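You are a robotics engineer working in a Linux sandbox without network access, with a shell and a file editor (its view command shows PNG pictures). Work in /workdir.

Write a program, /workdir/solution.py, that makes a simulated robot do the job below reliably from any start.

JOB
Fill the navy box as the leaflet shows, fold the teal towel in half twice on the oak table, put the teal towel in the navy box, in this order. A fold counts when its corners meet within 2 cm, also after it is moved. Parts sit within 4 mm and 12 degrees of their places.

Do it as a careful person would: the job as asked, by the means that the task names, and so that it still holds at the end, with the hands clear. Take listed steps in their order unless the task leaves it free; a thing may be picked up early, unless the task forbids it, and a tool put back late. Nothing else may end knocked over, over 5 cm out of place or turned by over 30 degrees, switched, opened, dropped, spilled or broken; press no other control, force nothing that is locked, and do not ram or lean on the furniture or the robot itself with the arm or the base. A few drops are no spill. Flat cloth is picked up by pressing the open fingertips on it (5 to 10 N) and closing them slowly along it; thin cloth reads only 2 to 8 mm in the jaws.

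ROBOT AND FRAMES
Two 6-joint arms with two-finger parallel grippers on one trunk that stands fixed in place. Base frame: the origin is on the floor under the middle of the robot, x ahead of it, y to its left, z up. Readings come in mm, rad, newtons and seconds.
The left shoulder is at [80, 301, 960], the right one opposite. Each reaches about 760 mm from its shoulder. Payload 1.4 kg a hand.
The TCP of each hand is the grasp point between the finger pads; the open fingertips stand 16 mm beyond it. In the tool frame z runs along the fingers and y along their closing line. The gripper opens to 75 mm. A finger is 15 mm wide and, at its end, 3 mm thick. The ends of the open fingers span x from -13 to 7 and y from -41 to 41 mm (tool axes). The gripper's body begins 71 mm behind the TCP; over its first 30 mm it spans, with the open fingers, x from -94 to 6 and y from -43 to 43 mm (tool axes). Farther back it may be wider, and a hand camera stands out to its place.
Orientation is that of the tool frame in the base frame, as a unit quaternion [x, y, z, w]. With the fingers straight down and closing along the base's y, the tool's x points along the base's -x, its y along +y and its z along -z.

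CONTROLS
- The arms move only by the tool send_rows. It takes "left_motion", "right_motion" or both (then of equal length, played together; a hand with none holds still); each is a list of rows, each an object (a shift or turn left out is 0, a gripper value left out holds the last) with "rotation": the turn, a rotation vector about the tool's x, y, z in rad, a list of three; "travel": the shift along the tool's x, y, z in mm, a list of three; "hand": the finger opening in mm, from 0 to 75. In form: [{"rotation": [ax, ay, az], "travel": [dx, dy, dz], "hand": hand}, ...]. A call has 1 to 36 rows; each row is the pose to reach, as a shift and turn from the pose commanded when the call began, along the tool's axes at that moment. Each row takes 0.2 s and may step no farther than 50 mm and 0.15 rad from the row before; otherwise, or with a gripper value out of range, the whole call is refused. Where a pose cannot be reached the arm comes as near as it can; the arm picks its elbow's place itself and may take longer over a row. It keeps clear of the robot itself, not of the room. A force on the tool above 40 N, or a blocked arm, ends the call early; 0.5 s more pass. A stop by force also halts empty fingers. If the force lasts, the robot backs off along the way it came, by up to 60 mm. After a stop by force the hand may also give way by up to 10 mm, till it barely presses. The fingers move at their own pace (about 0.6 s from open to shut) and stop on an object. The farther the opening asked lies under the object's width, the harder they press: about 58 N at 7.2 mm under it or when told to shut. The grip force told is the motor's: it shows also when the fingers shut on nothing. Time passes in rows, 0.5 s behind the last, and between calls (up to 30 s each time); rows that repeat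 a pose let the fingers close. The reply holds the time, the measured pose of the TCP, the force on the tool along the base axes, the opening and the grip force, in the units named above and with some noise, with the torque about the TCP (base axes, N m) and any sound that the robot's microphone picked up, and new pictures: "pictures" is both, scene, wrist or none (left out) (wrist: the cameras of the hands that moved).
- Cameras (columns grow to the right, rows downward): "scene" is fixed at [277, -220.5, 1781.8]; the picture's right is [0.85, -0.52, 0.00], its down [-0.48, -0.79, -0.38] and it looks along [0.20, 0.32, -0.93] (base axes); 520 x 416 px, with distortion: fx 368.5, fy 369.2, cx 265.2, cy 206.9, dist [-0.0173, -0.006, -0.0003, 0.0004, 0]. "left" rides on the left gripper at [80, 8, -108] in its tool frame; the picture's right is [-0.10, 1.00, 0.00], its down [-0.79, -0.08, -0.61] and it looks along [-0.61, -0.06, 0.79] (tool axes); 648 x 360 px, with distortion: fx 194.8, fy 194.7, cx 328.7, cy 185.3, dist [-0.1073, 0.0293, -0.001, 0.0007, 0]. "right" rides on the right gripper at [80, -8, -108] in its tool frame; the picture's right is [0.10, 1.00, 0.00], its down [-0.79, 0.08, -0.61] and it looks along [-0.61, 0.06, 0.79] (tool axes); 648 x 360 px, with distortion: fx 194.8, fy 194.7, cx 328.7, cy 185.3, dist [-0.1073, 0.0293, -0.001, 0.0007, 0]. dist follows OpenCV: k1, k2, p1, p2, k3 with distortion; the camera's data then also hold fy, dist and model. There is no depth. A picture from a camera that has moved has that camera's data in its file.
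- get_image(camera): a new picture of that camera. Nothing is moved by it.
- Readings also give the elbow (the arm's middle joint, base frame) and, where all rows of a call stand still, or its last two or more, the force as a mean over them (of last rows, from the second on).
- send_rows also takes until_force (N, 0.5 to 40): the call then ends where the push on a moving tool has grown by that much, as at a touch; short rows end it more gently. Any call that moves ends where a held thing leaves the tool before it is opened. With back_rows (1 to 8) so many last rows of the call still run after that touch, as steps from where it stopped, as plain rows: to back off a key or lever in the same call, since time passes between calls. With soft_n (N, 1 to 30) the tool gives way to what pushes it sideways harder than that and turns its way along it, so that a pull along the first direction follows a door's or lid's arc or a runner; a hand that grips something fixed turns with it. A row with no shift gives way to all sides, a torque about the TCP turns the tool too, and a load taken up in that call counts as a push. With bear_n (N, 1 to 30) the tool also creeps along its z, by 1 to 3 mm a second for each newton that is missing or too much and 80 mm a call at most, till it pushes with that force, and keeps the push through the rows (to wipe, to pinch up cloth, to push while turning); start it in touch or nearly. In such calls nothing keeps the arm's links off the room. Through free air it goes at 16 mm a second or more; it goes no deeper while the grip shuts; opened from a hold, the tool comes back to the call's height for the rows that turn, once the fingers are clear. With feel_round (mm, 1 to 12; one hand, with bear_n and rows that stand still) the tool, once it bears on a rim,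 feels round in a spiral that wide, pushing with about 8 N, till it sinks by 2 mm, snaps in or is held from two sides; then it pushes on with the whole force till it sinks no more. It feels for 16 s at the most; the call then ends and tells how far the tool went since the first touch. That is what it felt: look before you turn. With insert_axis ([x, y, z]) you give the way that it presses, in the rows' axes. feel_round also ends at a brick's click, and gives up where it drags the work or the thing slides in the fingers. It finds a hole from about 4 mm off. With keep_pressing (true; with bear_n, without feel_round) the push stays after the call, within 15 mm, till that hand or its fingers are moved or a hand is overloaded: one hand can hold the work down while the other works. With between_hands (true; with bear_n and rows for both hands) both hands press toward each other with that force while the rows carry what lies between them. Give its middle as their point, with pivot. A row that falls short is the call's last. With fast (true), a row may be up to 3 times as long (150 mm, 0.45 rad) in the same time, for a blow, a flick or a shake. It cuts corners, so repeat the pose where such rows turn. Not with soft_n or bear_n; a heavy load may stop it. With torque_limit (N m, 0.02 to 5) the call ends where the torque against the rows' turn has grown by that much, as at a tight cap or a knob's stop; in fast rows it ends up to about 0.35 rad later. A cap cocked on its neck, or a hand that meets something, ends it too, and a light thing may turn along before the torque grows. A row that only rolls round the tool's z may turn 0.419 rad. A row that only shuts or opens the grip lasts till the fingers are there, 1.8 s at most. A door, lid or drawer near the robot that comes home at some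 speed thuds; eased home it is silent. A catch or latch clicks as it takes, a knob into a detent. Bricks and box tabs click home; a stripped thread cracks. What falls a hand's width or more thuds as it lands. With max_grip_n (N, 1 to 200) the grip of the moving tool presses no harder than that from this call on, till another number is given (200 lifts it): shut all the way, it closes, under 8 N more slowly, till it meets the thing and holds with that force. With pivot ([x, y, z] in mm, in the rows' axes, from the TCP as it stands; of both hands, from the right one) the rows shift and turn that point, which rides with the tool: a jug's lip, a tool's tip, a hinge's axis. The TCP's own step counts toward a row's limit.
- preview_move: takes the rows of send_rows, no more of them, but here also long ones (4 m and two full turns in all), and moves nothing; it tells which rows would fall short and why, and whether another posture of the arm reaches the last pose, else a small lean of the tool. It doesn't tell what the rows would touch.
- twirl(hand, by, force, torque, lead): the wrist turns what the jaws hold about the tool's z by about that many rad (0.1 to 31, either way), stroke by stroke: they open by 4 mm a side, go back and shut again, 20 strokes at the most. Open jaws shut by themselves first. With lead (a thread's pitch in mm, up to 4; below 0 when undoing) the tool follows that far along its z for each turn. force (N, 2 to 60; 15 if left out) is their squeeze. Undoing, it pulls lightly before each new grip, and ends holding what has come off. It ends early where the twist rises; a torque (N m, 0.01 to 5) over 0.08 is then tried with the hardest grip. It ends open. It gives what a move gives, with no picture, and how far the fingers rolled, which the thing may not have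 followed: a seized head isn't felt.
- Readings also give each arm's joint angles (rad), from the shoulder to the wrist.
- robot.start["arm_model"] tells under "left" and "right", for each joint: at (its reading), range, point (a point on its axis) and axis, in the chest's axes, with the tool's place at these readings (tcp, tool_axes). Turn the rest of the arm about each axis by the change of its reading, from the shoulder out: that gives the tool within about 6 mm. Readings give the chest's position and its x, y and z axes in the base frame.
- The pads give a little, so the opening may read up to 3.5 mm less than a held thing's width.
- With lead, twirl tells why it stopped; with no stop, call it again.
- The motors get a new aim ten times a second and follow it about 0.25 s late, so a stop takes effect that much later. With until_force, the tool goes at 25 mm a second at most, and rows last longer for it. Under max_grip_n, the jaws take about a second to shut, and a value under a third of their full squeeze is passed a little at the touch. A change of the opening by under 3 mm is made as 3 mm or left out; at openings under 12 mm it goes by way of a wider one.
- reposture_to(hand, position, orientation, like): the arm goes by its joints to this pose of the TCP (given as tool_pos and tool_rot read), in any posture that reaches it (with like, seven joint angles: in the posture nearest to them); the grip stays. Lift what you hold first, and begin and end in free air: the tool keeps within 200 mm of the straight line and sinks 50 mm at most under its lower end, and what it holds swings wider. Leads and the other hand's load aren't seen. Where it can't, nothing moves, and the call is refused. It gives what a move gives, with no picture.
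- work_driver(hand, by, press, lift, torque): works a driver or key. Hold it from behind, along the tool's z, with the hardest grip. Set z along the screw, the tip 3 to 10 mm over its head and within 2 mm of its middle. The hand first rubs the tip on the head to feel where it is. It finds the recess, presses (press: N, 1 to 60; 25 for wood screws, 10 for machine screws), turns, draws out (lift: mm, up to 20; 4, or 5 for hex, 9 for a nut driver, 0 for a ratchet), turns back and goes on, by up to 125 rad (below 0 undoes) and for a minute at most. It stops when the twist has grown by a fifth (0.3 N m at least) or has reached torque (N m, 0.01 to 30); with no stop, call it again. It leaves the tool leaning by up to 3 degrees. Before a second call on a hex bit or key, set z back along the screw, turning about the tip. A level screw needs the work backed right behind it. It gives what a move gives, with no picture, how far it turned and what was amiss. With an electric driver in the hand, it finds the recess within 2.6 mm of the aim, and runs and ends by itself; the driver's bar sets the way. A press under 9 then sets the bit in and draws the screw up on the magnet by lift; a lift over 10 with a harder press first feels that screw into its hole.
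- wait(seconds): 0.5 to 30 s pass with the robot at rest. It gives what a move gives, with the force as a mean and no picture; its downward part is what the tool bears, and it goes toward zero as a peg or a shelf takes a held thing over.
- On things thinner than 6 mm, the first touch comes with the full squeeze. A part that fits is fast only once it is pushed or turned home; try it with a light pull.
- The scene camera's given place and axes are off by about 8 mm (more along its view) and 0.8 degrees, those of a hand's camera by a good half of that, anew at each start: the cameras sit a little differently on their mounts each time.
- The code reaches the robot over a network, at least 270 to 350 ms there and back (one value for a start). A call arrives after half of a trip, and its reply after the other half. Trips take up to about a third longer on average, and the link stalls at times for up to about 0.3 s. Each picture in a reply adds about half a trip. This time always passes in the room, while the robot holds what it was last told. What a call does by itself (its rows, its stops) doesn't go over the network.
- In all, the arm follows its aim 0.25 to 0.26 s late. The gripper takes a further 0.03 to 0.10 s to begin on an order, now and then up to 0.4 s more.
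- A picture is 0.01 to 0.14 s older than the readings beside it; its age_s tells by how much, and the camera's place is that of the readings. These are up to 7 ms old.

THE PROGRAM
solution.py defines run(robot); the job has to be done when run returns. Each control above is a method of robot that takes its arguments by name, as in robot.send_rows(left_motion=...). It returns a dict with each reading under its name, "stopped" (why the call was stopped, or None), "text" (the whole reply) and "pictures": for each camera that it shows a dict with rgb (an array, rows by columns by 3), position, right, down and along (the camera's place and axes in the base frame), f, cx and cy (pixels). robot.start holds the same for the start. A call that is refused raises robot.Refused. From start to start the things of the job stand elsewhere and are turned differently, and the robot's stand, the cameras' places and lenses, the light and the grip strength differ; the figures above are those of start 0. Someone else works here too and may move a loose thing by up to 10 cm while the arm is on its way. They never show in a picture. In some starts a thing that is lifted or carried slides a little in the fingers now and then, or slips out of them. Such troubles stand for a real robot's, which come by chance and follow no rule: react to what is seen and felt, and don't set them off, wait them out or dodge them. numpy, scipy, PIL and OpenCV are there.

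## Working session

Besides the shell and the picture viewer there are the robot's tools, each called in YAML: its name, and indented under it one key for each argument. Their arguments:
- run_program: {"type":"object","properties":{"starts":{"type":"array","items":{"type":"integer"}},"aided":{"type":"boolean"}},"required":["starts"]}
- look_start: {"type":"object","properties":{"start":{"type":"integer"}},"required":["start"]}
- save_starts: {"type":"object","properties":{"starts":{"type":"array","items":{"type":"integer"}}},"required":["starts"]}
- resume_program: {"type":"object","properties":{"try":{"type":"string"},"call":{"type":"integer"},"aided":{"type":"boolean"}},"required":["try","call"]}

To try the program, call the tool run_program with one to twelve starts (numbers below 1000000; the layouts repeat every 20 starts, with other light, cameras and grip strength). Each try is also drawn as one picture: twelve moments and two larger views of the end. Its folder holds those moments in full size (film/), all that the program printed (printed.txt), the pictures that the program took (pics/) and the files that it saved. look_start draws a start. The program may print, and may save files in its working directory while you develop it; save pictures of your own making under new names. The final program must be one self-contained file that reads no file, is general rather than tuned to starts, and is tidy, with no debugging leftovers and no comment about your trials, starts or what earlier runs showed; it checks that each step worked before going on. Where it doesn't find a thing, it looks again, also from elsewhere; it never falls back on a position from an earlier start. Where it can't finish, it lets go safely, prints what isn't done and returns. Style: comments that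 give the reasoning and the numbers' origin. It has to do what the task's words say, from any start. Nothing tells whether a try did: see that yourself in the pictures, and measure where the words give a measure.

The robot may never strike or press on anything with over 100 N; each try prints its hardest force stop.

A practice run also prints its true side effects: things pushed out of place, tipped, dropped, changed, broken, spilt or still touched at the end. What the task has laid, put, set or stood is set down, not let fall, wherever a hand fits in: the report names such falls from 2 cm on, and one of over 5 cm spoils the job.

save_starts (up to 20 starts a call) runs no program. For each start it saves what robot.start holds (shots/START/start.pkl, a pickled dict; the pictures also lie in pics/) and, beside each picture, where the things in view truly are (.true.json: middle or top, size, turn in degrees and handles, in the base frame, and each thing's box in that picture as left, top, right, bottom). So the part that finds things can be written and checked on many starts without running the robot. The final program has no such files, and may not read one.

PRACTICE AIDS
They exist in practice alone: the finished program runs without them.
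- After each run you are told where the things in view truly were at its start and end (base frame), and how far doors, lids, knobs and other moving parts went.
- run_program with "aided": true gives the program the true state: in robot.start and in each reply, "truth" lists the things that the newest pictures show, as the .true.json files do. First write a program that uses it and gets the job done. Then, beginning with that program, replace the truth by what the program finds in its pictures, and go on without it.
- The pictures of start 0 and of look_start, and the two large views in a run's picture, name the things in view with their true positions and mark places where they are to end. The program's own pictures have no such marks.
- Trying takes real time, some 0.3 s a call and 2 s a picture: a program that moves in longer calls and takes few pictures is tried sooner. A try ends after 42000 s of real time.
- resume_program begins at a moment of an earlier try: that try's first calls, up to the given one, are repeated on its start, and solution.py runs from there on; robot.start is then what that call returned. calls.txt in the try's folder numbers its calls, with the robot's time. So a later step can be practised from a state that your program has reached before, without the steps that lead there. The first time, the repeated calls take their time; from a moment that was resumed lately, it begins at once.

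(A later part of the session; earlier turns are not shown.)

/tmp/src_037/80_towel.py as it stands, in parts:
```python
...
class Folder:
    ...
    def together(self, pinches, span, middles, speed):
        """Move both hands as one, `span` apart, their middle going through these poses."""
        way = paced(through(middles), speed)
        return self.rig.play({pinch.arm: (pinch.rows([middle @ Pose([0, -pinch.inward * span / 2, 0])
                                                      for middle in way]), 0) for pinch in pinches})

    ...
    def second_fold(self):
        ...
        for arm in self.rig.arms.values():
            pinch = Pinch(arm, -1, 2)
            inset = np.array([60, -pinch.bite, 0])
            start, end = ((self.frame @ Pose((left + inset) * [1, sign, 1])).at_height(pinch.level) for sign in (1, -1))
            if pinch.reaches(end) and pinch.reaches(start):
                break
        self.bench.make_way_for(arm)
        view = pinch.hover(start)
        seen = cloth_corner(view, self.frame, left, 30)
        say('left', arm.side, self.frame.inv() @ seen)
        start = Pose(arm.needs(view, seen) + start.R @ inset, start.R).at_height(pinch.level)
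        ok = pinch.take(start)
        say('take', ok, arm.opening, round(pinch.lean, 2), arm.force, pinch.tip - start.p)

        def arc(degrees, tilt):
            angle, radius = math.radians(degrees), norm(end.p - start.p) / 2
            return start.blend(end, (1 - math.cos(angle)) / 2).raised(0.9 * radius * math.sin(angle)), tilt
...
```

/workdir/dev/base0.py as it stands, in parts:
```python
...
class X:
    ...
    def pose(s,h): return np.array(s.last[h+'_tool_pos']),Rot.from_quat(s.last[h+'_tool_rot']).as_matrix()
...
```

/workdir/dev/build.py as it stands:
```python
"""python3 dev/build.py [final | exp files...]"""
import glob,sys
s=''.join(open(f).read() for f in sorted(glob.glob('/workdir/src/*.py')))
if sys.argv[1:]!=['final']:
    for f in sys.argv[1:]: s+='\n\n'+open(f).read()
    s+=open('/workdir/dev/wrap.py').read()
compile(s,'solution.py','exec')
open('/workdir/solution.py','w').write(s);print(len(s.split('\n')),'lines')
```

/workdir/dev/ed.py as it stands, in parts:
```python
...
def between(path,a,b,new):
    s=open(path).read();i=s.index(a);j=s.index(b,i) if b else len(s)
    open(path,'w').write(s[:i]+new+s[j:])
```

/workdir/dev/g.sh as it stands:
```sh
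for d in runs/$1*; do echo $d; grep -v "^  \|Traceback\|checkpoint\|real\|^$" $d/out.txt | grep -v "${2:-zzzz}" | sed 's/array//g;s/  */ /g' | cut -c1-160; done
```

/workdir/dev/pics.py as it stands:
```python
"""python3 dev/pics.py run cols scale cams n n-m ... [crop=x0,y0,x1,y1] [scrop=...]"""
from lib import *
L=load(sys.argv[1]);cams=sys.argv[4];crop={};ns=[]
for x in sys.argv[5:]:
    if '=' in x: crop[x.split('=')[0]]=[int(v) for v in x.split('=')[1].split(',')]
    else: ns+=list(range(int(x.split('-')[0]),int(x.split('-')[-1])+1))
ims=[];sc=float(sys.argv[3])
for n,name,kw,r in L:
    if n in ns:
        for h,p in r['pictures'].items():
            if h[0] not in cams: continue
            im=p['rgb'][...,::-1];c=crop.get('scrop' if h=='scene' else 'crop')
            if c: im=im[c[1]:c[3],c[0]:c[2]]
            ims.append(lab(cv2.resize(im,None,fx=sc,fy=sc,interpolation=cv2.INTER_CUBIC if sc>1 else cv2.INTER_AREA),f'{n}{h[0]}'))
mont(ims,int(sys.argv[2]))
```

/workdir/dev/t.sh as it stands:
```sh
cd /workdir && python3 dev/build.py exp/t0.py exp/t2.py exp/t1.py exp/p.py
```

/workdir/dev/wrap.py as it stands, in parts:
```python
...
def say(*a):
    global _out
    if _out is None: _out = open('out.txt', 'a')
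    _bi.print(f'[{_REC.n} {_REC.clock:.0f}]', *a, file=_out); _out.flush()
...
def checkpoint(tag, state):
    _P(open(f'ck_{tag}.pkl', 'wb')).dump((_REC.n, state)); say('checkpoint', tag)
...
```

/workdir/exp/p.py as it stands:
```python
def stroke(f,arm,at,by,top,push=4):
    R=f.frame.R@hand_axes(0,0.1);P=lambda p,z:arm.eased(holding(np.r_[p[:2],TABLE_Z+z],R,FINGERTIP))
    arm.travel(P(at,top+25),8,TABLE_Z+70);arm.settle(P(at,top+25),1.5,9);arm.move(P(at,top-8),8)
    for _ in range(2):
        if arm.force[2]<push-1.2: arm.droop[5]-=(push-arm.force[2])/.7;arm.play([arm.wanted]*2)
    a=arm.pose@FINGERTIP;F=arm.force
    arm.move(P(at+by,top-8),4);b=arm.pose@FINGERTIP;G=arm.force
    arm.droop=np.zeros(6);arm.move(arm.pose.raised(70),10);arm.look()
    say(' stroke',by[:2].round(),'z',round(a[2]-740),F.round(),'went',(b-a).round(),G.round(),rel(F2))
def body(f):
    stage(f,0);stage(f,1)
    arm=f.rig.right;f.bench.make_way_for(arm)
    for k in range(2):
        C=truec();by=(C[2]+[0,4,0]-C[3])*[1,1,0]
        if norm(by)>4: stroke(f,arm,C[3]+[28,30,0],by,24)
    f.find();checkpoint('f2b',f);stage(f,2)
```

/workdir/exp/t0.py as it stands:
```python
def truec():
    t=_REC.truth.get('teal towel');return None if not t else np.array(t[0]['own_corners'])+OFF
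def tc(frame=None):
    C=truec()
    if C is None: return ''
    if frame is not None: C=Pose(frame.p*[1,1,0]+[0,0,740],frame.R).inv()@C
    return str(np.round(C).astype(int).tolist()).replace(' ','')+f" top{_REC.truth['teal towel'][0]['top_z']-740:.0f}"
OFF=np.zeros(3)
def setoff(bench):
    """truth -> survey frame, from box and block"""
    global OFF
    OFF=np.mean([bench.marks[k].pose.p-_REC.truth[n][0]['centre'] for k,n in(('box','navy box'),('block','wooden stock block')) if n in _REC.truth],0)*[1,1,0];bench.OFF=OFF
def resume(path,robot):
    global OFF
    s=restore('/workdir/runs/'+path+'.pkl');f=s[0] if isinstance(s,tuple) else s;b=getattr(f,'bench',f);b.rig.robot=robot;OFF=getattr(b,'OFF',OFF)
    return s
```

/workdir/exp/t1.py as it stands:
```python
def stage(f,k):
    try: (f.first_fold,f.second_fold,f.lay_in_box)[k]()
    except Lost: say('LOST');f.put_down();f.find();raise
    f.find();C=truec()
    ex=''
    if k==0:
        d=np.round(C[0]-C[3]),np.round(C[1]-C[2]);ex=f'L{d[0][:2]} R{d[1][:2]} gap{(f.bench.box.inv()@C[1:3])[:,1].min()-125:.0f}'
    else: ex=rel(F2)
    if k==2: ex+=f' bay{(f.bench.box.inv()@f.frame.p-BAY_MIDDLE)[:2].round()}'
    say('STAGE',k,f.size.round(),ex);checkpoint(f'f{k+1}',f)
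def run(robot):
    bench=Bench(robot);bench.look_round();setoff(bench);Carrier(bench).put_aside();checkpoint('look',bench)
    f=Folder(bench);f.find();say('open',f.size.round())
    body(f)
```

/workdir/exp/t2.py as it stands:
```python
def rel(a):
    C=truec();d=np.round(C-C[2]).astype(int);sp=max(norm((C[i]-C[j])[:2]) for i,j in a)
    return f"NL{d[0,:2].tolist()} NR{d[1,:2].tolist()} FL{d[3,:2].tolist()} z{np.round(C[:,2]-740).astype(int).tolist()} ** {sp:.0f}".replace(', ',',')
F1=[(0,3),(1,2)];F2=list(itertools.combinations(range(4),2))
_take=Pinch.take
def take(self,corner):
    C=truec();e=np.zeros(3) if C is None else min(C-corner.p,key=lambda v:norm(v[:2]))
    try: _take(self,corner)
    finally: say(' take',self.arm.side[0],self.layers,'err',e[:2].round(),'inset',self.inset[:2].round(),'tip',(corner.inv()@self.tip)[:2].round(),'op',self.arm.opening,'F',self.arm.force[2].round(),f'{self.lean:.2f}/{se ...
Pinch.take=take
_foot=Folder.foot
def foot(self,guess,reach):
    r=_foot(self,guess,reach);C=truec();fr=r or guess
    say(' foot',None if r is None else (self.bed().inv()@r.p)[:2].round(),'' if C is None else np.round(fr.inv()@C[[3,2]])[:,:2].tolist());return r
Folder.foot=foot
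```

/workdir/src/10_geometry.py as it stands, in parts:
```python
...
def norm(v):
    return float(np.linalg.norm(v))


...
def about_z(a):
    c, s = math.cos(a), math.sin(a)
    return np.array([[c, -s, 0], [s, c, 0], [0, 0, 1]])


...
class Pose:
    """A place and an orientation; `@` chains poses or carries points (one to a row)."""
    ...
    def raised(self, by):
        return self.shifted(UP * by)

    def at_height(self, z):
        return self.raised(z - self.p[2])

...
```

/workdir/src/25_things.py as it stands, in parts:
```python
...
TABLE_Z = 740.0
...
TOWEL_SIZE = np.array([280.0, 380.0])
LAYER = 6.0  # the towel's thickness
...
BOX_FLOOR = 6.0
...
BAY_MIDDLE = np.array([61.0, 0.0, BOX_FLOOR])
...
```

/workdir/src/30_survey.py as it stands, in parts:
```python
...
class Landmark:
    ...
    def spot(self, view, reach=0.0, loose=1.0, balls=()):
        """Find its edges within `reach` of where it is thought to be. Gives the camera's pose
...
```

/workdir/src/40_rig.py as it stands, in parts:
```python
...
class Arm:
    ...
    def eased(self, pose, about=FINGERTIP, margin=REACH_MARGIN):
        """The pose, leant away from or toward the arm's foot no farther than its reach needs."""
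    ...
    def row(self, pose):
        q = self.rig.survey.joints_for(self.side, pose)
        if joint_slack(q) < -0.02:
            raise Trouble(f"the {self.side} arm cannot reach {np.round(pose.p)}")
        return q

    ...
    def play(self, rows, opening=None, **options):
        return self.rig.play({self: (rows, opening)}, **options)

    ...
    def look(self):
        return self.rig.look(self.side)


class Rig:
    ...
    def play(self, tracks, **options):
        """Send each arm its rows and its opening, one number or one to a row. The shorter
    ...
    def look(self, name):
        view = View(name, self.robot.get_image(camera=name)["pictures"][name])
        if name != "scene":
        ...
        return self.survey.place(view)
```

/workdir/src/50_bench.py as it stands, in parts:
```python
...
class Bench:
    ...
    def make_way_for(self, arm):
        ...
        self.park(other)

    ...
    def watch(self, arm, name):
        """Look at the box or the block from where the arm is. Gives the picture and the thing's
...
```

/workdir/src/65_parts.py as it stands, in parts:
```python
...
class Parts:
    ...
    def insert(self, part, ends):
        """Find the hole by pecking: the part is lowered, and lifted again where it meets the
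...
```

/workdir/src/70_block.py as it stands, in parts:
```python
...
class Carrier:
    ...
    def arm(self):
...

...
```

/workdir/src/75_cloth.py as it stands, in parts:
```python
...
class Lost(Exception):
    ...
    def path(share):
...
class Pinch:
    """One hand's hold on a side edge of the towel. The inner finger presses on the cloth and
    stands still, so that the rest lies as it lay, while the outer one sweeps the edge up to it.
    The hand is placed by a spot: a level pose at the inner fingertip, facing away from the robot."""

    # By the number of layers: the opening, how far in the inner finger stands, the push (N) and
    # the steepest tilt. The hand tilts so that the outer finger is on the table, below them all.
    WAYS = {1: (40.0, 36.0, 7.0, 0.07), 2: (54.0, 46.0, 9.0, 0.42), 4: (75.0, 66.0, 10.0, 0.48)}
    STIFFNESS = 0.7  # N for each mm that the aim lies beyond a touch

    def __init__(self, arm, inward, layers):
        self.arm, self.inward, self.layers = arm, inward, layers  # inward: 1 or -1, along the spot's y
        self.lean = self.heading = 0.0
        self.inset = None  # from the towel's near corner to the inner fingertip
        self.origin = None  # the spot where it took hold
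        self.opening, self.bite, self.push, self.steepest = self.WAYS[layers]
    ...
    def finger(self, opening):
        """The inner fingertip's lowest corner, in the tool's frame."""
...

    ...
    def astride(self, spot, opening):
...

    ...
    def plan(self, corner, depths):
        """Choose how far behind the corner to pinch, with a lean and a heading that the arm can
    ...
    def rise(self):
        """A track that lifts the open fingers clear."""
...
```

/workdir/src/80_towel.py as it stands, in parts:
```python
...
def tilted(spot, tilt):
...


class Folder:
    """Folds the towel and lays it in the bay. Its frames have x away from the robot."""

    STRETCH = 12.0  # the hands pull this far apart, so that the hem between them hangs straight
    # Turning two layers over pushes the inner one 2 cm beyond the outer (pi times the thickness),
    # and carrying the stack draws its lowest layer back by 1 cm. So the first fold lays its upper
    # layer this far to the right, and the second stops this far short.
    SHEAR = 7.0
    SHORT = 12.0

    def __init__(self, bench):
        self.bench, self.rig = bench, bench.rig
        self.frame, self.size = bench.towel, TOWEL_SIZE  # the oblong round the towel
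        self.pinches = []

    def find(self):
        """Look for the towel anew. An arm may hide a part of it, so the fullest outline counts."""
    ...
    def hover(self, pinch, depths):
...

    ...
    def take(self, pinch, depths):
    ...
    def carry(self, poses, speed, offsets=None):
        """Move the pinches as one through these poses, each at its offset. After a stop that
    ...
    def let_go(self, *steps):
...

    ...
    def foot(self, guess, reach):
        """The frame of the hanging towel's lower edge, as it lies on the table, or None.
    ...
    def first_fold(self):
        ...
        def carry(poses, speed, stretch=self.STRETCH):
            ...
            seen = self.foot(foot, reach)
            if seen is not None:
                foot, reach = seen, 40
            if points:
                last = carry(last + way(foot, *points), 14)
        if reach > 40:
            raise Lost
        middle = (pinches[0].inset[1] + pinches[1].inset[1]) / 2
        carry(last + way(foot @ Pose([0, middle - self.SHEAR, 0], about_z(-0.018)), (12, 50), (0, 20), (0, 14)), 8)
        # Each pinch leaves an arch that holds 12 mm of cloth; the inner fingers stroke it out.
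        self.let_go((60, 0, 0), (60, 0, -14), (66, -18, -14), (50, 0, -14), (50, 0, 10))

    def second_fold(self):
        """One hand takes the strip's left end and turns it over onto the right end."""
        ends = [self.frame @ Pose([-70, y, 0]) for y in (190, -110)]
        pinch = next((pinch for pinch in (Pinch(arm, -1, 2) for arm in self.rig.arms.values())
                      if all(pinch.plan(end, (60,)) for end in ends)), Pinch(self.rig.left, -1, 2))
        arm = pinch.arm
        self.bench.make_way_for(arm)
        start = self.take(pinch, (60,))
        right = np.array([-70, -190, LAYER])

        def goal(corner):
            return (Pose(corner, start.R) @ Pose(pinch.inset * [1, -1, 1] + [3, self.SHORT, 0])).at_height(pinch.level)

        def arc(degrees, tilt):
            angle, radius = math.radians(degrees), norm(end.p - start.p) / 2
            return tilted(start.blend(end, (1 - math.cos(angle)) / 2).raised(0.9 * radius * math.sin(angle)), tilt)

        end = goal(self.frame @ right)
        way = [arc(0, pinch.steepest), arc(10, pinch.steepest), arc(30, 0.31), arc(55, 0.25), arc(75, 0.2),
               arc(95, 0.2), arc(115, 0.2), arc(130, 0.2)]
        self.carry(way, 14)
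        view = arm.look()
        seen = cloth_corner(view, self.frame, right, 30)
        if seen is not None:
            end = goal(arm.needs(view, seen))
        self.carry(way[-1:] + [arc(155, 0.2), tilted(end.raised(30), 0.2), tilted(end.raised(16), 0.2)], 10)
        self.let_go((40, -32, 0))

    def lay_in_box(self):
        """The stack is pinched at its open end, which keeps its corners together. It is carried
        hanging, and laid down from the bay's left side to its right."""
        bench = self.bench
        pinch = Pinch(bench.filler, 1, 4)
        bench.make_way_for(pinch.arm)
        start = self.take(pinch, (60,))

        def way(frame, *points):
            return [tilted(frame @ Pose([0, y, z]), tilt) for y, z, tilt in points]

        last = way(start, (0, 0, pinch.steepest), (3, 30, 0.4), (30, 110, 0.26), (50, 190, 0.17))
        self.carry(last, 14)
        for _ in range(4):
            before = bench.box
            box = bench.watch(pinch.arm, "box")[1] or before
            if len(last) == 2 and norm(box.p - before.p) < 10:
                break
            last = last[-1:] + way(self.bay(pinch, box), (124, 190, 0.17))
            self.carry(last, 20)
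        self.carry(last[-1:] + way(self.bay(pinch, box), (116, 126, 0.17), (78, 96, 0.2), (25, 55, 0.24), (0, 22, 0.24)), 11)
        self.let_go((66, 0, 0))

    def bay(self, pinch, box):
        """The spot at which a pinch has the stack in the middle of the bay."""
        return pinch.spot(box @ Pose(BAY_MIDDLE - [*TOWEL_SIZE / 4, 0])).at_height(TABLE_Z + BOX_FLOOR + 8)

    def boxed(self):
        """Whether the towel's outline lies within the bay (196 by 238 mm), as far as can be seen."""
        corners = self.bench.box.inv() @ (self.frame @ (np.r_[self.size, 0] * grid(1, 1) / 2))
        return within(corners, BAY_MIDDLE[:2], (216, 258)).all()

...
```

run_program:
  starts: [2,9,17,3]
  aided: true

```text
start 2: the program ran to its end; ended at 272 s after 134 calls; force stops 1, the hardest at 40 N; side effects: giftset ball yellow on the floor; picture: runs/044_start2/film.png
truly, at the start (base frame, mm): white gift ball middle [267.0, 434.0, 761.0], turned -61.0 degrees; yellow gift ball middle [591.0, 507.0, 761.0], turned -176.0 degrees; pink gift ball middle [339.0, 548.0, 761.0], turned 150.0 degrees; orange golf tee middle [350.0, 321.0, 781.0], turned -92.0 degrees; orange golf tee middle [386.0, 322.0, 781.0], turned -92.0 degrees; orange golf tee middle [422.0, 320.0, 781.0], turned -92.0 degrees; orange golf tee middle [458.0, 319.0, 781.0], turned -92.0 degrees; silver pitch repairer middle [506.0, 317.0, 782.0], turned -92.0 degrees; red ball marker middle [556.0, 315.0, 766.0], turned -92.0 degrees; teal towel middle [381.0, 89.0, 743.0], its own corners [[245.0, 292.0, 743.0], [230.0, -88.0, 743.0], [508.0, -109.0, 743.0], [523.0, 271.0, 745.0]], 100% lying open; oak table top [540.0, 50.0, 740.0], turned -90.0 degrees; navy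 box top [461.0, -285.0, 746.0], turned -90.0 degrees; navy box middle [400.0, -285.0, 757.0], turned -90.0 degrees; wooden stock block middle [458.0, 356.0, 751.0], turned -92.0 degrees
truly, at the end (base frame, mm): white gift ball middle [267.0, 434.0, 761.0], turned -61.0 degrees; yellow gift ball middle [680.0, 1295.0, 21.0], turned -152.0 degrees; pink gift ball middle [339.0, 548.0, 761.0], turned 150.0 degrees; orange golf tee middle [341.0, 398.0, 781.0], turned -90.0 degrees; orange golf tee middle [377.0, 397.0, 781.0], turned -92.0 degrees; orange golf tee middle [413.0, 395.0, 781.0], turned -93.0 degrees; orange golf tee middle [449.0, 393.0, 781.0], turned -93.0 degrees; silver pitch repairer middle [495.0, 389.0, 782.0], turned -93.0 degrees; red ball marker middle [548.0, 387.0, 766.0], turned -93.0 degrees; teal towel middle [449.0, -274.0, 759.0], its own corners [[392.0, -368.0, 764.0], [404.0, -377.0, 753.0], [398.0, -371.0, 749.0], [397.0, -364.0, 771.0]], 26% lying open; oak table top [540.0, 50.0, 740.0], turned -90.0 degrees; navy box top [461.0, -285.0, 746.0], turned -90.0 degrees; wooden stock block middle [451.0, 429.0, 751.0], turned -93.0 degrees; navy box middle [400.0, -285.0, 757.0], turned -90.0 degrees

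start 9: the program ran to its end; ended at 257 s after 131 calls; force stops 0; side effects: none; picture: runs/044_start9/film.png
truly, at the start (base frame, mm): white gift ball middle [271.0, 455.0, 761.0], turned -138.0 degrees; yellow gift ball middle [720.0, 427.0, 761.0], turned 55.0 degrees; pink gift ball middle [629.0, 578.0, 761.0], turned 149.0 degrees; orange golf tee middle [325.0, 369.0, 781.0], turned -88.0 degrees; orange golf tee middle [360.0, 371.0, 781.0], turned -88.0 degrees; orange golf tee middle [396.0, 373.0, 781.0], turned -88.0 degrees; orange golf tee middle [432.0, 374.0, 781.0], turned -88.0 degrees; silver pitch repairer middle [480.0, 375.0, 782.0], turned -88.0 degrees; red ball marker middle [530.0, 377.0, 766.0], turned -88.0 degrees; teal towel middle [406.0, 129.0, 743.0], its own corners [[248.0, 315.0, 743.0], [277.0, -64.0, 743.0], [555.0, -53.0, 743.0], [526.0, 326.0, 745.0]], 100% lying open; oak table top [590.0, 100.0, 740.0], turned -90.0 degrees; navy box top [511.0, -235.0, 746.0], turned -90.0 degrees; wooden stock block middle [429.0, 411.0, 751.0], turned -88.0 degrees; navy box middle [450.0, -235.0, 757.0], turned -90.0 degrees
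truly, at the end (base frame, mm): white gift ball middle [271.0, 455.0, 761.0], turned -138.0 degrees; yellow gift ball middle [720.0, 427.0, 761.0], turned 55.0 degrees; pink gift ball middle [629.0, 578.0, 761.0], turned 149.0 degrees; orange golf tee middle [326.0, 441.0, 781.0], turned -87.0 degrees; orange golf tee middle [362.0, 443.0, 781.0], turned -87.0 degrees; orange golf tee middle [397.0, 445.0, 781.0], turned -87.0 degrees; orange golf tee middle [433.0, 446.0, 781.0], turned -87.0 degrees; silver pitch repairer middle [479.0, 447.0, 782.0], turned -88.0 degrees; red ball marker middle [532.0, 450.0, 766.0], turned -87.0 degrees; teal towel middle [502.0, -227.0, 759.0], its own corners [[440.0, -318.0, 765.0], [448.0, -330.0, 754.0], [450.0, -326.0, 749.0], [447.0, -307.0, 771.0]], 27% lying open; oak table top [590.0, 100.0, 740.0], turned -90.0 degrees; navy box top [511.0, -235.0, 746.0], turned -90.0 degrees; wooden stock block middle [430.0, 482.0, 751.0], turned -88.0 degrees; navy box middle [450.0, -235.0, 757.0], turned -90.0 degrees

start 17: the program ran to its end; ended at 109 s after 54 calls; force stops 0; side effects: none; picture: runs/044_start17/film.png
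truly, at the start (base frame, mm): white gift ball middle [365.0, 292.0, 761.0], turned -100.0 degrees; yellow gift ball middle [588.0, 487.0, 761.0], turned 61.0 degrees; pink gift ball middle [456.0, 528.0, 761.0], turned -142.0 degrees; orange golf tee middle [443.0, 314.0, 781.0], turned -85.0 degrees; orange golf tee middle [478.0, 318.0, 781.0], turned -85.0 degrees; orange golf tee middle [513.0, 321.0, 781.0], turned -85.0 degrees; orange golf tee middle [549.0, 324.0, 781.0], turned -85.0 degrees; silver pitch repairer middle [597.0, 327.0, 782.0], turned -85.0 degrees; red ball marker middle [647.0, 332.0, 766.0], turned -85.0 degrees; teal towel middle [576.0, 66.0, 743.0], its own corners [[437.0, 267.0, 743.0], [429.0, -113.0, 743.0], [706.0, -129.0, 743.0], [714.0, 251.0, 745.0]], 100% lying open; oak table top [690.0, 50.0, 740.0], turned -90.0 degrees; navy box top [611.0, -285.0, 746.0], turned -90.0 degrees; navy box middle [550.0, -285.0, 757.0], turned -90.0 degrees; wooden stock block middle [545.0, 360.0, 751.0], turned -85.0 degrees
truly, at the end (base frame, mm): white gift ball middle [365.0, 292.0, 761.0], turned -100.0 degrees; pink gift ball middle [456.0, 530.0, 761.0], turned -127.0 degrees; orange golf tee middle [494.0, 379.0, 790.0], turned -81.0 degrees; orange golf tee middle [529.0, 386.0, 790.0], turned -62.0 degrees; orange golf tee middle [565.0, 393.0, 790.0], turned -74.0 degrees; orange golf tee middle [600.0, 401.0, 790.0], turned -79.0 degrees; silver pitch repairer middle [646.0, 408.0, 792.0], turned -79.0 degrees; red ball marker middle [697.0, 427.0, 777.0], turned -79.0 degrees; teal towel middle [576.0, 66.0, 743.0], its own corners [[437.0, 267.0, 743.0], [429.0, -113.0, 743.0], [706.0, -129.0, 743.0], [714.0, 251.0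, 745.0]], 100% lying open; oak table top [690.0, 50.0, 740.0], turned -90.0 degrees; navy box top [611.0, -285.0, 746.0], turned -90.0 degrees; wooden stock block middle [591.0, 448.0, 778.0], turned -79.0 degrees; navy box middle [550.0, -285.0, 757.0], turned -90.0 degrees
_, here = bench.visit(arm, "block", above, self.OPENING)
              ~~~~~~~~~~~^^^^^^^^^^^^^^^^^^^^^^^^^^^^^^^^^^^
  File "solution.py", line 1247, in visit
    if not arm.travel(pose_for(before), opening, height):
                      ~~~~~~~~^^^^^^^^
  File "solution.py", line 1715, in above
    raise Trouble("the block stands out of reach")
<run_path>.Trouble: the block stands out of reach

start 3: the program ran to its end; ended at 335 s after 173 calls; force stops 0; side effects: giftset ball pink on the floor; picture: runs/044_start3/film.png
truly, at the start (base frame, mm): white gift ball middle [634.0, 341.0, 761.0], turned -126.0 degrees; yellow gift ball middle [635.0, 433.0, 761.0], turned 81.0 degrees; pink gift ball middle [538.0, 486.0, 761.0], turned 173.0 degrees; orange golf tee middle [349.0, 337.0, 781.0], turned -92.0 degrees; orange golf tee middle [384.0, 337.0, 781.0], turned -92.0 degrees; orange golf tee middle [420.0, 335.0, 781.0], turned -92.0 degrees; orange golf tee middle [456.0, 334.0, 781.0], turned -92.0 degrees; silver pitch repairer middle [504.0, 331.0, 782.0], turned -92.0 degrees; red ball marker middle [554.0, 329.0, 766.0], turned -92.0 degrees; teal towel middle [476.0, 81.0, 743.0], its own corners [[322.0, 271.0, 743.0], [342.0, -109.0, 743.0], [620.0, -105.0, 743.0], [601.0, 275.0, 745.0]], 100% lying open; oak table top [640.0, 50.0, 740.0], turned -90.0 degrees; navy box top [561.0, -285.0, 746.0], turned -90.0 degrees; wooden stock block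 middle [457.0, 370.0, 751.0], turned -92.0 degrees; navy box middle [500.0, -285.0, 757.0], turned -90.0 degrees
truly, at the end (base frame, mm): white gift ball middle [634.0, 341.0, 761.0], turned -126.0 degrees; yellow gift ball middle [663.0, 409.0, 761.0], turned -12.0 degrees; pink gift ball middle [840.0, 1363.0, 21.0], turned -75.0 degrees; orange golf tee middle [557.0, 146.0, 744.0], turned -25.0 degrees; orange golf tee middle [539.0, -312.0, 776.0], turned -9.0 degrees; orange golf tee middle [509.0, 260.0, 744.0], turned -145.0 degrees; orange golf tee middle [503.0, 300.0, 744.0], turned 74.0 degrees; silver pitch repairer middle [532.0, 165.0, 742.0], turned -11.0 degrees; red ball marker middle [605.0, 368.0, 742.0], turned 6.0 degrees; teal towel middle [556.0, -277.0, 759.0], its own corners [[502.0, -379.0, 765.0], [499.0, -377.0, 753.0], [496.0, -369.0, 749.0], [519.0, -372.0, 769.0]], 26% lying open; oak table top [640.0, 50.0, 740.0], turned -90.0 degrees; navy box top [561.0, -285.0, 746.0], turned -90.0 degrees; wooden stock block middle [455.0, 432.0, 751.0], turned -92.0 degrees; navy box middle [500.0, -285.0, 757.0], turned -90.0 degrees
```

```bash
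cd /workdir && sh dev/g.sh 044 " foot\| take [lr] 1"
```

```text
runs/044_start17
<run_path>.Trouble: the block stands out of reach
runs/044_start2
[57 107] open [287. 386.]
[88 170] STAGE 0 [150. 375.] L[ -4. -11.] R[ 7. -1.] gap69
[93 182] take l 2 err [2. 1.] inset [ 59. -46.] tip [ 63. -43.] op 8.1 F 4.0 0.20/0.0
[100 200] STAGE 1 [146. 189.] NL[-4,9] NR[7,-1] FL[2,14] z[20,8,3,28] ** 16
[107 215] stroke [ -2. -10.] z 17 [-0. -1. 3.] went [ 1. -3. 1.] [1. 2. 2.] NL[-4,8] NR[8,-1] FL[3,14] z[21,8,3,29] ** 16
[115 227] stroke [ -3. -10.] z 17 [-0. 0. 3.] went [ 1. -3. 1.] [1. 2. 2.] NL[-5,8] NR[7,-1] FL[1,14] z[22,8,3,29] ** 16
[124 247] ! stopped in row 12 (right hand): the force on the tool passed its limit at 40 N (the readings are from after the stop); the commanded pose is now the
[125 250] take r 4 err [ 3. -3.] inset [58. 66.] tip [76. 76.] op 10.7 F 7.0 0.20/0.0
[134 272] STAGE 2 [161. 199.] NL[-6,3] NR[6,-6] FL[-1,7] z[24,13,9,31] ** 15 bay[-9. 11.]
runs/044_start3
[37 77] ! stopped in row 3 (left hand): the held thing left the tool; the commanded pose is now the measured one []
[98 171] open [290. 381.]
[128 233] STAGE 0 [146. 370.] L[ -5. -12.] R[ 0. -4.] gap61
[134 246] ! stopped in row 12 (left hand): the held thing left the tool; the commanded pose is now the measured one []
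[135 247] take l 2 err [4. 1.] inset [ 60. -46.] tip [ 71. -54.] op 7.0 F 6.0 0.20/0.0
[142 265] STAGE 1 [144. 190.] NL[4,-2] NR[0,-4] FL[31,9] z[22,8,3,25] ** 34
[148 278] stroke [-31. -5.] z 26 [-2. -1. 4.] went [-21. -1. -4.] [2. 0. 2.] NL[3,-2] NR[0,-4] FL[18,9] z[22,8,3,24] ** 22
[154 289] stroke [-18. -5.] z 23 [-0. -0. 4.] went [-7. -0. -1.] [2. 1. 3.] NL[2,-2] NR[0,-4] FL[14,10] z[21,8,3,24] ** 20
[164 312] take r 4 err [3. 1.] inset [61. 67.] tip [73. 75.] op 15.2 F 8.0 0.20/0.0
[173 334] STAGE 2 [156. 200.] NL[6,-10] NR[3,-8] FL[23,-3] z[25,13,9,29] ** 23 bay[-2. 10.]
runs/044_start9
[54 96] open [287. 384.]
[60 109] ! stopped in row 9 (left hand): the held thing left the tool; the commanded pose is now the measured one []
[85 157] STAGE 0 [143. 375.] L[ -1. -24.] R[-1. -1.] gap66
[92 170] take l 2 err [-2. 1.] inset [ 58. -46.] tip [ 65. -45.] op 7.8 F 8.0 0.20/0.0
[99 188] STAGE 1 [144. 184.] NL[-7,6] NR[-1,-1] FL[4,13] z[20,9,3,27] ** 15
[105 200] stroke [-4. -9.] z 17 [ 0. -1. 3.] went [ 1. -3. 0.] [1. 2. 2.] NL[-8,6] NR[-1,-1] FL[2,13] z[20,9,3,26] ** 14
[112 211] stroke [-2. -9.] z 18 [ 1. -1. 3.] went [ 1. -3. 0.] [1. 1. 1.] NL[-8,6] NR[-1,-1] FL[1,13] z[20,9,3,27] ** 14
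[122 235] take r 4 err [3. 5.] inset [60. 67.] tip [76. 78.] op 11.5 F 6.0 0.20/0.0
[131 256] STAGE 2 [159. 207.] NL[-10,8] NR[-2,-4] FL[-3,19] z[25,14,9,31] ** 23 bay[-5. 2.]
```

```bash
cd /workdir
python3 dev/pics.py 044_start3 3 1.0 lr 128-166 crop=120,0,540,260
```

```text
(no output)
```

View /workdir/view/a.png

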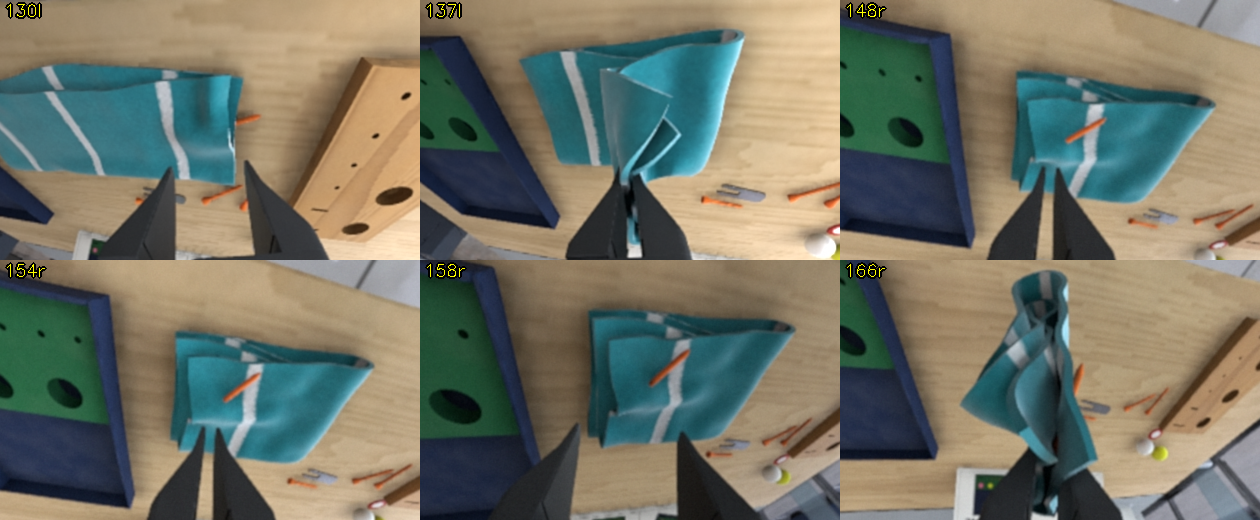

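```bash
cd /workdir && cat > exp/p.py <<'E'
def run(robot):
    f=resume('044_start9/ck_f1',robot);b=f.bench;rig=f.rig
    def track(p,spot,pts):
        return [p.arm.row(p.arm.eased(p.pose(spot@Pose([0,-p.inward*y,z]),t,o),p.finger(o),.02)) for y,z,o,t in pts],[o*(o>4.5) for _,_,o,_ in pts]
    def ramp(*keys,n=4):
        return [tuple(np.array(a)+(np.array(c)-a)*(k+1)/n) for a,c in zip(keys,keys[1:]) for k in range(n)]
    def high(z): return [ramp((0,z,4,0),(-6,z,4,0),n=2)+ramp((-6,z,4,0),(-6,z,60,0),(-6,z,60,0),n=2)]*2
    T=.5
    V={'hi42':(42,high(42)),'hi30':(30,high(30)),
       'tilt':(20,[ramp((0,20,4,0),(-6,20,4,-T),(-6,20,50,-T),(-6,45,50,0),(10,45,50,.3),(10,45,50,.3),(10,45,50,0)),
                   ramp((0,20,4,0),(-6,20,4,.3),(-6,20,4,.3),(-6,20,4,0),(-6,20,4,-T),(-6,20,50,-T),(-6,45,50,0))]),
       'wig':(18,[ramp((0,18,4,0),(0,18,60,0),(0,2,60,0),(-32,2,75,0),(-32,2,75,0),(8,2,50,0),(8,2,50,0),(8,30,50,0))]*2)}
    for name in list(V)*3:
        z,pts=V[name]
        ps=[Pinch(rig.left,-1,1),Pinch(rig.right,1,1)]
        for p in ps:
            f.hover(p,(12,));p.arm.look();c=Pose(truec()[0 if p.inward<0 else 1],f.frame.R);p.plan(c,(12,))
            p.astride=(lambda p:lambda s,o:Pinch.astride(p,s,o).raised(5))(p);f.pinches.append(p);p.take(c)
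        C=truec();foot=between(C[3],C[2]).at_height(740);half=(380-ps[1].inset[1]+ps[0].inset[1]+12)/2;offs=[[12,half,0],[12,-half,0]]
        f.carry([foot.raised(10),foot@Pose([25,0,70]),foot@Pose([0,0,45]),foot.raised(z)],10,offs);ops=[p.arm.opening for p in ps]
        rig.play({p.arm:track(p,foot@Pose(o),q) for p,o,q in zip(ps,offs,pts)})
        rig.play({p.arm:p.rise() for p in ps});f.pinches=[];ps[0].arm.look();C=truec()
        say('==',name,ops,'len',round(norm(C[0]-C[1])),'L',(C[0]-C[3])[:2],'R',(C[1]-C[2])[:2],C[:2,2]-740)
E
sh dev/t.sh; grep checkpoint runs/044_start9/out.txt
```

```text
2377 lines
[52 92] checkpoint look
[85 157] checkpoint f1
[99 188] checkpoint f2
[114 216] checkpoint f2b
[131 256] checkpoint f3
```

resume_program:
  try: "044_start9"
  call: 85
  aided: true

```text
start 9: the program ran to its end; ended at 550 s after 187 calls; force stops 0; side effects: giftset box is still touched; giftset towel is still touched; picture: runs/045_start9/film.png
truly, at the start (base frame, mm): white gift ball middle [271.0, 455.0, 761.0], turned -138.0 degrees; yellow gift ball middle [720.0, 427.0, 761.0], turned 55.0 degrees; pink gift ball middle [629.0, 578.0, 761.0], turned 149.0 degrees; orange golf tee middle [325.0, 369.0, 781.0], turned -88.0 degrees; orange golf tee middle [360.0, 371.0, 781.0], turned -88.0 degrees; orange golf tee middle [396.0, 373.0, 781.0], turned -88.0 degrees; orange golf tee middle [432.0, 374.0, 781.0], turned -88.0 degrees; silver pitch repairer middle [480.0, 375.0, 782.0], turned -88.0 degrees; red ball marker middle [530.0, 377.0, 766.0], turned -88.0 degrees; teal towel middle [406.0, 129.0, 743.0], its own corners [[248.0, 315.0, 743.0], [277.0, -64.0, 743.0], [555.0, -53.0, 743.0], [526.0, 326.0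, 745.0]], 100% lying open; oak table top [590.0, 100.0, 740.0], turned -90.0 degrees; navy box top [511.0, -235.0, 746.0], turned -90.0 degrees; wooden stock block middle [429.0, 411.0, 751.0], turned -88.0 degrees; navy box middle [450.0, -235.0, 757.0], turned -90.0 degrees
truly, at the end (base frame, mm): white gift ball middle [271.0, 455.0, 761.0], turned -138.0 degrees; yellow gift ball middle [720.0, 427.0, 761.0], turned 55.0 degrees; pink gift ball middle [629.0, 578.0, 761.0], turned 149.0 degrees; orange golf tee middle [326.0, 441.0, 781.0], turned -87.0 degrees; orange golf tee middle [362.0, 443.0, 781.0], turned -87.0 degrees; orange golf tee middle [397.0, 445.0, 781.0], turned -87.0 degrees; orange golf tee middle [433.0, 446.0, 781.0], turned -87.0 degrees; silver pitch repairer middle [479.0, 447.0, 782.0], turned -88.0 degrees; red ball marker middle [532.0, 450.0, 766.0], turned -87.0 degrees; teal towel middle [350.0, 6.0, 748.0], its own corners [[306.0, 169.0, 752.0], [269.0, -173.0, 749.0], [272.0, -176.0, 743.0], [311.0, 169.0, 742.0]], 48% lying open; oak table top [590.0, 100.0, 740.0], turned -90.0 degrees; navy box top [521.0, -273.0, 746.0], turned -82.0 degrees; navy box middle [460.0, -282.0, 757.0], turned -82.0 degrees; wooden stock block middle [430.0, 482.0, 751.0], turned -88.0 degrees; leaflet middle [760.0, 162.0, 873.0], turned -88.0 degrees
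olution.py", line 2318, in run
    p.astride=(lambda p:lambda s,o:Pinch.astride(p,s,o).raised(5))(p);f.pinches.append(p);p.take(c)
                                                                                          ~~~~~~^^^
  File "solution.py", line 2275, in take
    try: _take(self,corner)
         ~~~~~^^^^^^^^^^^^^
  File "solution.py", line 1954, in take
    raise Lost
<run_path>.Lost
```

```bash
cd /workdir && sh dev/g.sh 045 " foot\| take [lr] 1"
```

```text
runs/045_start9
[104 199] == hi42 [6.7, 4.5] len 369 L [-4. -5.] R [ 3. -5.] [ 9. 12.]
[123 237] == hi30 [7.4, 4.8] len 367 L [-9. -7.] R [ 2. -9.] [13. 10.]
[141 272] == tilt [7.4, 6.2] len 367 L [-8. -4.] R [ 2. -5.] [14. 12.]
[158 311] == wig [7.2, 7.2] len 376 L [-7. -2.] R [-1. -3.] [ 8. 13.]
[176 342] == hi42 [8.0, 7.7] len 369 L [-9. 0.] R [ 0. -1.] [10. 13.]
[193 374] == hi30 [7.7, 7.7] len 365 L [-7. -2.] R [1. 0.] [11. 10.]
[211 411] == tilt [7.7, 7.7] len 365 L [-7. -4.] R [-2. 4.] [13. 10.]
[229 458] == wig [7.4, 7.2] len 378 L [-6. 1.] R [-3. 1.] [ 9. 12.]
[245 493] == hi42 [7.7, 7.8] len 372 L [-9. 2.] R [-2. 1.] [ 9. 10.]
[262 526] == hi30 [4.6, 7.7] len 372 L [-8. 1.] R [-2. 2.] [9. 9.]
<run_path>.Lost
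```

```bash
cd /workdir
cp -r src /tmp/src_045; python3 - <<'E'
import sys;sys.path.insert(0,'dev');from ed import *
p='src/80_towel.py'
sub(p,"self.let_go((60, 0, 0), (60, 0, -14), (66, -18, -14), (50, 0, -14), (50, 0, 10))",
"self.let_go((60, 0, 0), (60, 0, -16), (75, -32, -16), (75, -32, -16), (50, 8, -16), (50, 8, -16), (50, 8, 12))",
"middle - self.SHEAR, 0], about_z(-0.018))","middle - self.SHEAR, 0])","SHEAR = 7.0","SHEAR = -9.0","SHORT = 12.0","SHORT = 2.0",
"for y in (190, -110)]","for y in (-190, 110)]","(Pinch(arm, -1, 2) for","(Pinch(arm, 1, 2) for","Pinch(self.rig.left, -1, 2))","Pinch(self.rig.left, 1, 2))",
"right = np.array([-70, -190, LAYER])","left = np.array([-70, 190, LAYER])","[3, self.SHORT, 0]","[3, -self.SHORT, 0]",
"goal(self.frame @ right)","goal(self.frame @ left)","self.frame, right, 30)","self.frame, left, 30)")
between(p,"    def lay_in_box(self):","    def boxed(self):",'''    def lay_in_box(self):
        """The stack is pinched at its bend, far from its corners, and drawn over the box's wall.
        Its open end trails behind, where the layers' own weight keeps them together."""
        bench = self.bench
        pinch = Pinch(bench.filler, 1, 4)
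        bench.make_way_for(pinch.arm)
        start = self.take(pinch, (70,))

        def way(frame, *points):
            return [tilted(frame @ Pose([0, y, z]), tilt) for y, z, tilt in points]

        last = way(start, (0, 0, pinch.steepest), (0, 25, 0.4))
        self.carry(last, 10)
        for _ in range(4):
            before = bench.box
            box = bench.watch(pinch.arm, "box")[1] or before
            if len(last) == 3 and norm(box.p - before.p) < 10:
                break
            last = last[-1:] * 2 + way(self.bay(pinch, box), (225, 50, 0.4))
            self.carry(last, 14)
        self.carry(last[-1:] + way(self.bay(pinch, box), (170, 70, 0.4), (70, 70, 0.4), (10, 45, 0.3), (-4, 22, 0.2)), 11)
        self.let_go((56, 0, 0))

    def bay(self, pinch, box):
        """The spot at which a pinch has the stack in the middle of the bay."""
        return pinch.spot(box @ Pose(BAY_MIDDLE - [*TOWEL_SIZE / 4, 0])).at_height(TABLE_Z + BOX_FLOOR + 8)

''')
sub('src/75_cloth.py',"4: (75.0, 66.0, 10.0, 0.48)","4: (62.0, 52.0, 10.0, 0.42)")
E
cat > exp/p.py <<'E'
def run(robot):
    b=resume('044_start9/ck_look',robot);f=Folder(b);f.find();rig=f.rig
    stage(f,0);stage(f,1)
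    for k in range(3):
        p=Pinch(rig.left,1,4);s=f.take(p,(70,))
        f.carry([tilted(s@Pose([0,y,z]),t) for y,z,t in((0,0,.42),(0,25,.4),(-10,50,.3),(-25,12,.2))],10)
        if k==0: p.arm.look()
        f.let_go((56,0,0));p.arm.look();f.find();say('==',f.size.round(),rel(F2))
    checkpoint('f2b',f);stage(f,2)
E
sh dev/t.sh
```

```text
2363 lines
```

resume_program:
  try: "044_start9"
  call: 52
  aided: true

```text
start 9: the program ran to its end; ended at 322 s after 102 calls; force stops 0; side effects: none; picture: runs/046_start9/film.png
truly, at the start (base frame, mm): white gift ball middle [271.0, 455.0, 761.0], turned -138.0 degrees; yellow gift ball middle [720.0, 427.0, 761.0], turned 55.0 degrees; pink gift ball middle [629.0, 578.0, 761.0], turned 149.0 degrees; orange golf tee middle [325.0, 369.0, 781.0], turned -88.0 degrees; orange golf tee middle [360.0, 371.0, 781.0], turned -88.0 degrees; orange golf tee middle [396.0, 373.0, 781.0], turned -88.0 degrees; orange golf tee middle [432.0, 374.0, 781.0], turned -88.0 degrees; silver pitch repairer middle [480.0, 375.0, 782.0], turned -88.0 degrees; red ball marker middle [530.0, 377.0, 766.0], turned -88.0 degrees; teal towel middle [406.0, 129.0, 743.0], its own corners [[248.0, 315.0, 743.0], [277.0, -64.0, 743.0], [555.0, -53.0, 743.0], [526.0, 326.0, 745.0]], 100% lying open; oak table top [590.0, 100.0, 740.0], turned -90.0 degrees; navy box top [511.0, -235.0, 746.0], turned -90.0 degrees; wooden stock block middle [429.0, 411.0, 751.0], turned -88.0 degrees; navy box middle [450.0, -235.0, 757.0], turned -90.0 degrees
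truly, at the end (base frame, mm): white gift ball middle [271.0, 455.0, 761.0], turned -138.0 degrees; yellow gift ball middle [720.0, 427.0, 761.0], turned 55.0 degrees; pink gift ball middle [629.0, 578.0, 761.0], turned 149.0 degrees; orange golf tee middle [326.0, 441.0, 781.0], turned -87.0 degrees; orange golf tee middle [362.0, 443.0, 781.0], turned -87.0 degrees; orange golf tee middle [397.0, 445.0, 781.0], turned -87.0 degrees; orange golf tee middle [433.0, 446.0, 781.0], turned -87.0 degrees; silver pitch repairer middle [479.0, 447.0, 782.0], turned -88.0 degrees; red ball marker middle [532.0, 450.0, 766.0], turned -87.0 degrees; teal towel middle [506.0, -227.0, 759.0], its own corners [[437.0, -125.0, 754.0], [438.0, -149.0, 767.0], [434.0, -162.0, 767.0], [440.0, -126.0, 749.0]], 27% lying open; oak table top [590.0, 100.0, 740.0], turned -90.0 degrees; navy box top [511.0, -235.0, 746.0], turned -90.0 degrees; wooden stock block middle [430.0, 482.0, 751.0], turned -88.0 degrees; navy box middle [450.0, -235.0, 757.0], turned -90.0 degrees
```

```bash
cd /workdir && sh dev/g.sh 046 " foot\| take [lr] 1"
```

```text
runs/046_start9
[83 156] STAGE 0 [142. 382.] L[-1. 8.] R[-5. 12.] gap58
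[90 177] take l 2 err [-1. -0.] inset [59. 46.] tip [68. 37.] op 5.0 F 5.0 0.20/0.0
[97 193] STAGE 1 [142. 192.] NL[-1,29] NR[-3,10] FL[0,21] z[6,20,22,3] ** 29
[104 213] take l 4 err [ 13. 169.] inset [70. 52.] tip [81. 49.] op 8.6 F 10.0 0.20/0.0
[111 224] == [142. 192.] NL[-1,32] NR[-2,11] FL[0,24] z[6,20,22,3] ** 32
[118 240] take l 4 err [ 9. 168.] inset [69. 52.] tip [77. 47.] op 9.0 F 11.0 0.20/0.0
[124 251] == [142. 198.] NL[-1,32] NR[-1,12] FL[0,24] z[6,20,21,3] ** 32
[131 266] take l 4 err [ 7. 170.] inset [69. 51.] tip [78. 47.] op 8.8 F 12.0 0.20/0.0
[137 277] == [141. 199.] NL[1,34] NR[0,13] FL[2,26] z[6,20,21,3] ** 34
[145 300] take r 4 err [ 13. 165.] inset [71. 52.] tip [80. 67.] op 9.4 F 7.0 0.20/0.0
[154 321] STAGE 2 [163. 222.] NL[3,37] NR[4,13] FL[6,36] z[14,27,27,9] ** 37 bay[-2. 9.]
```

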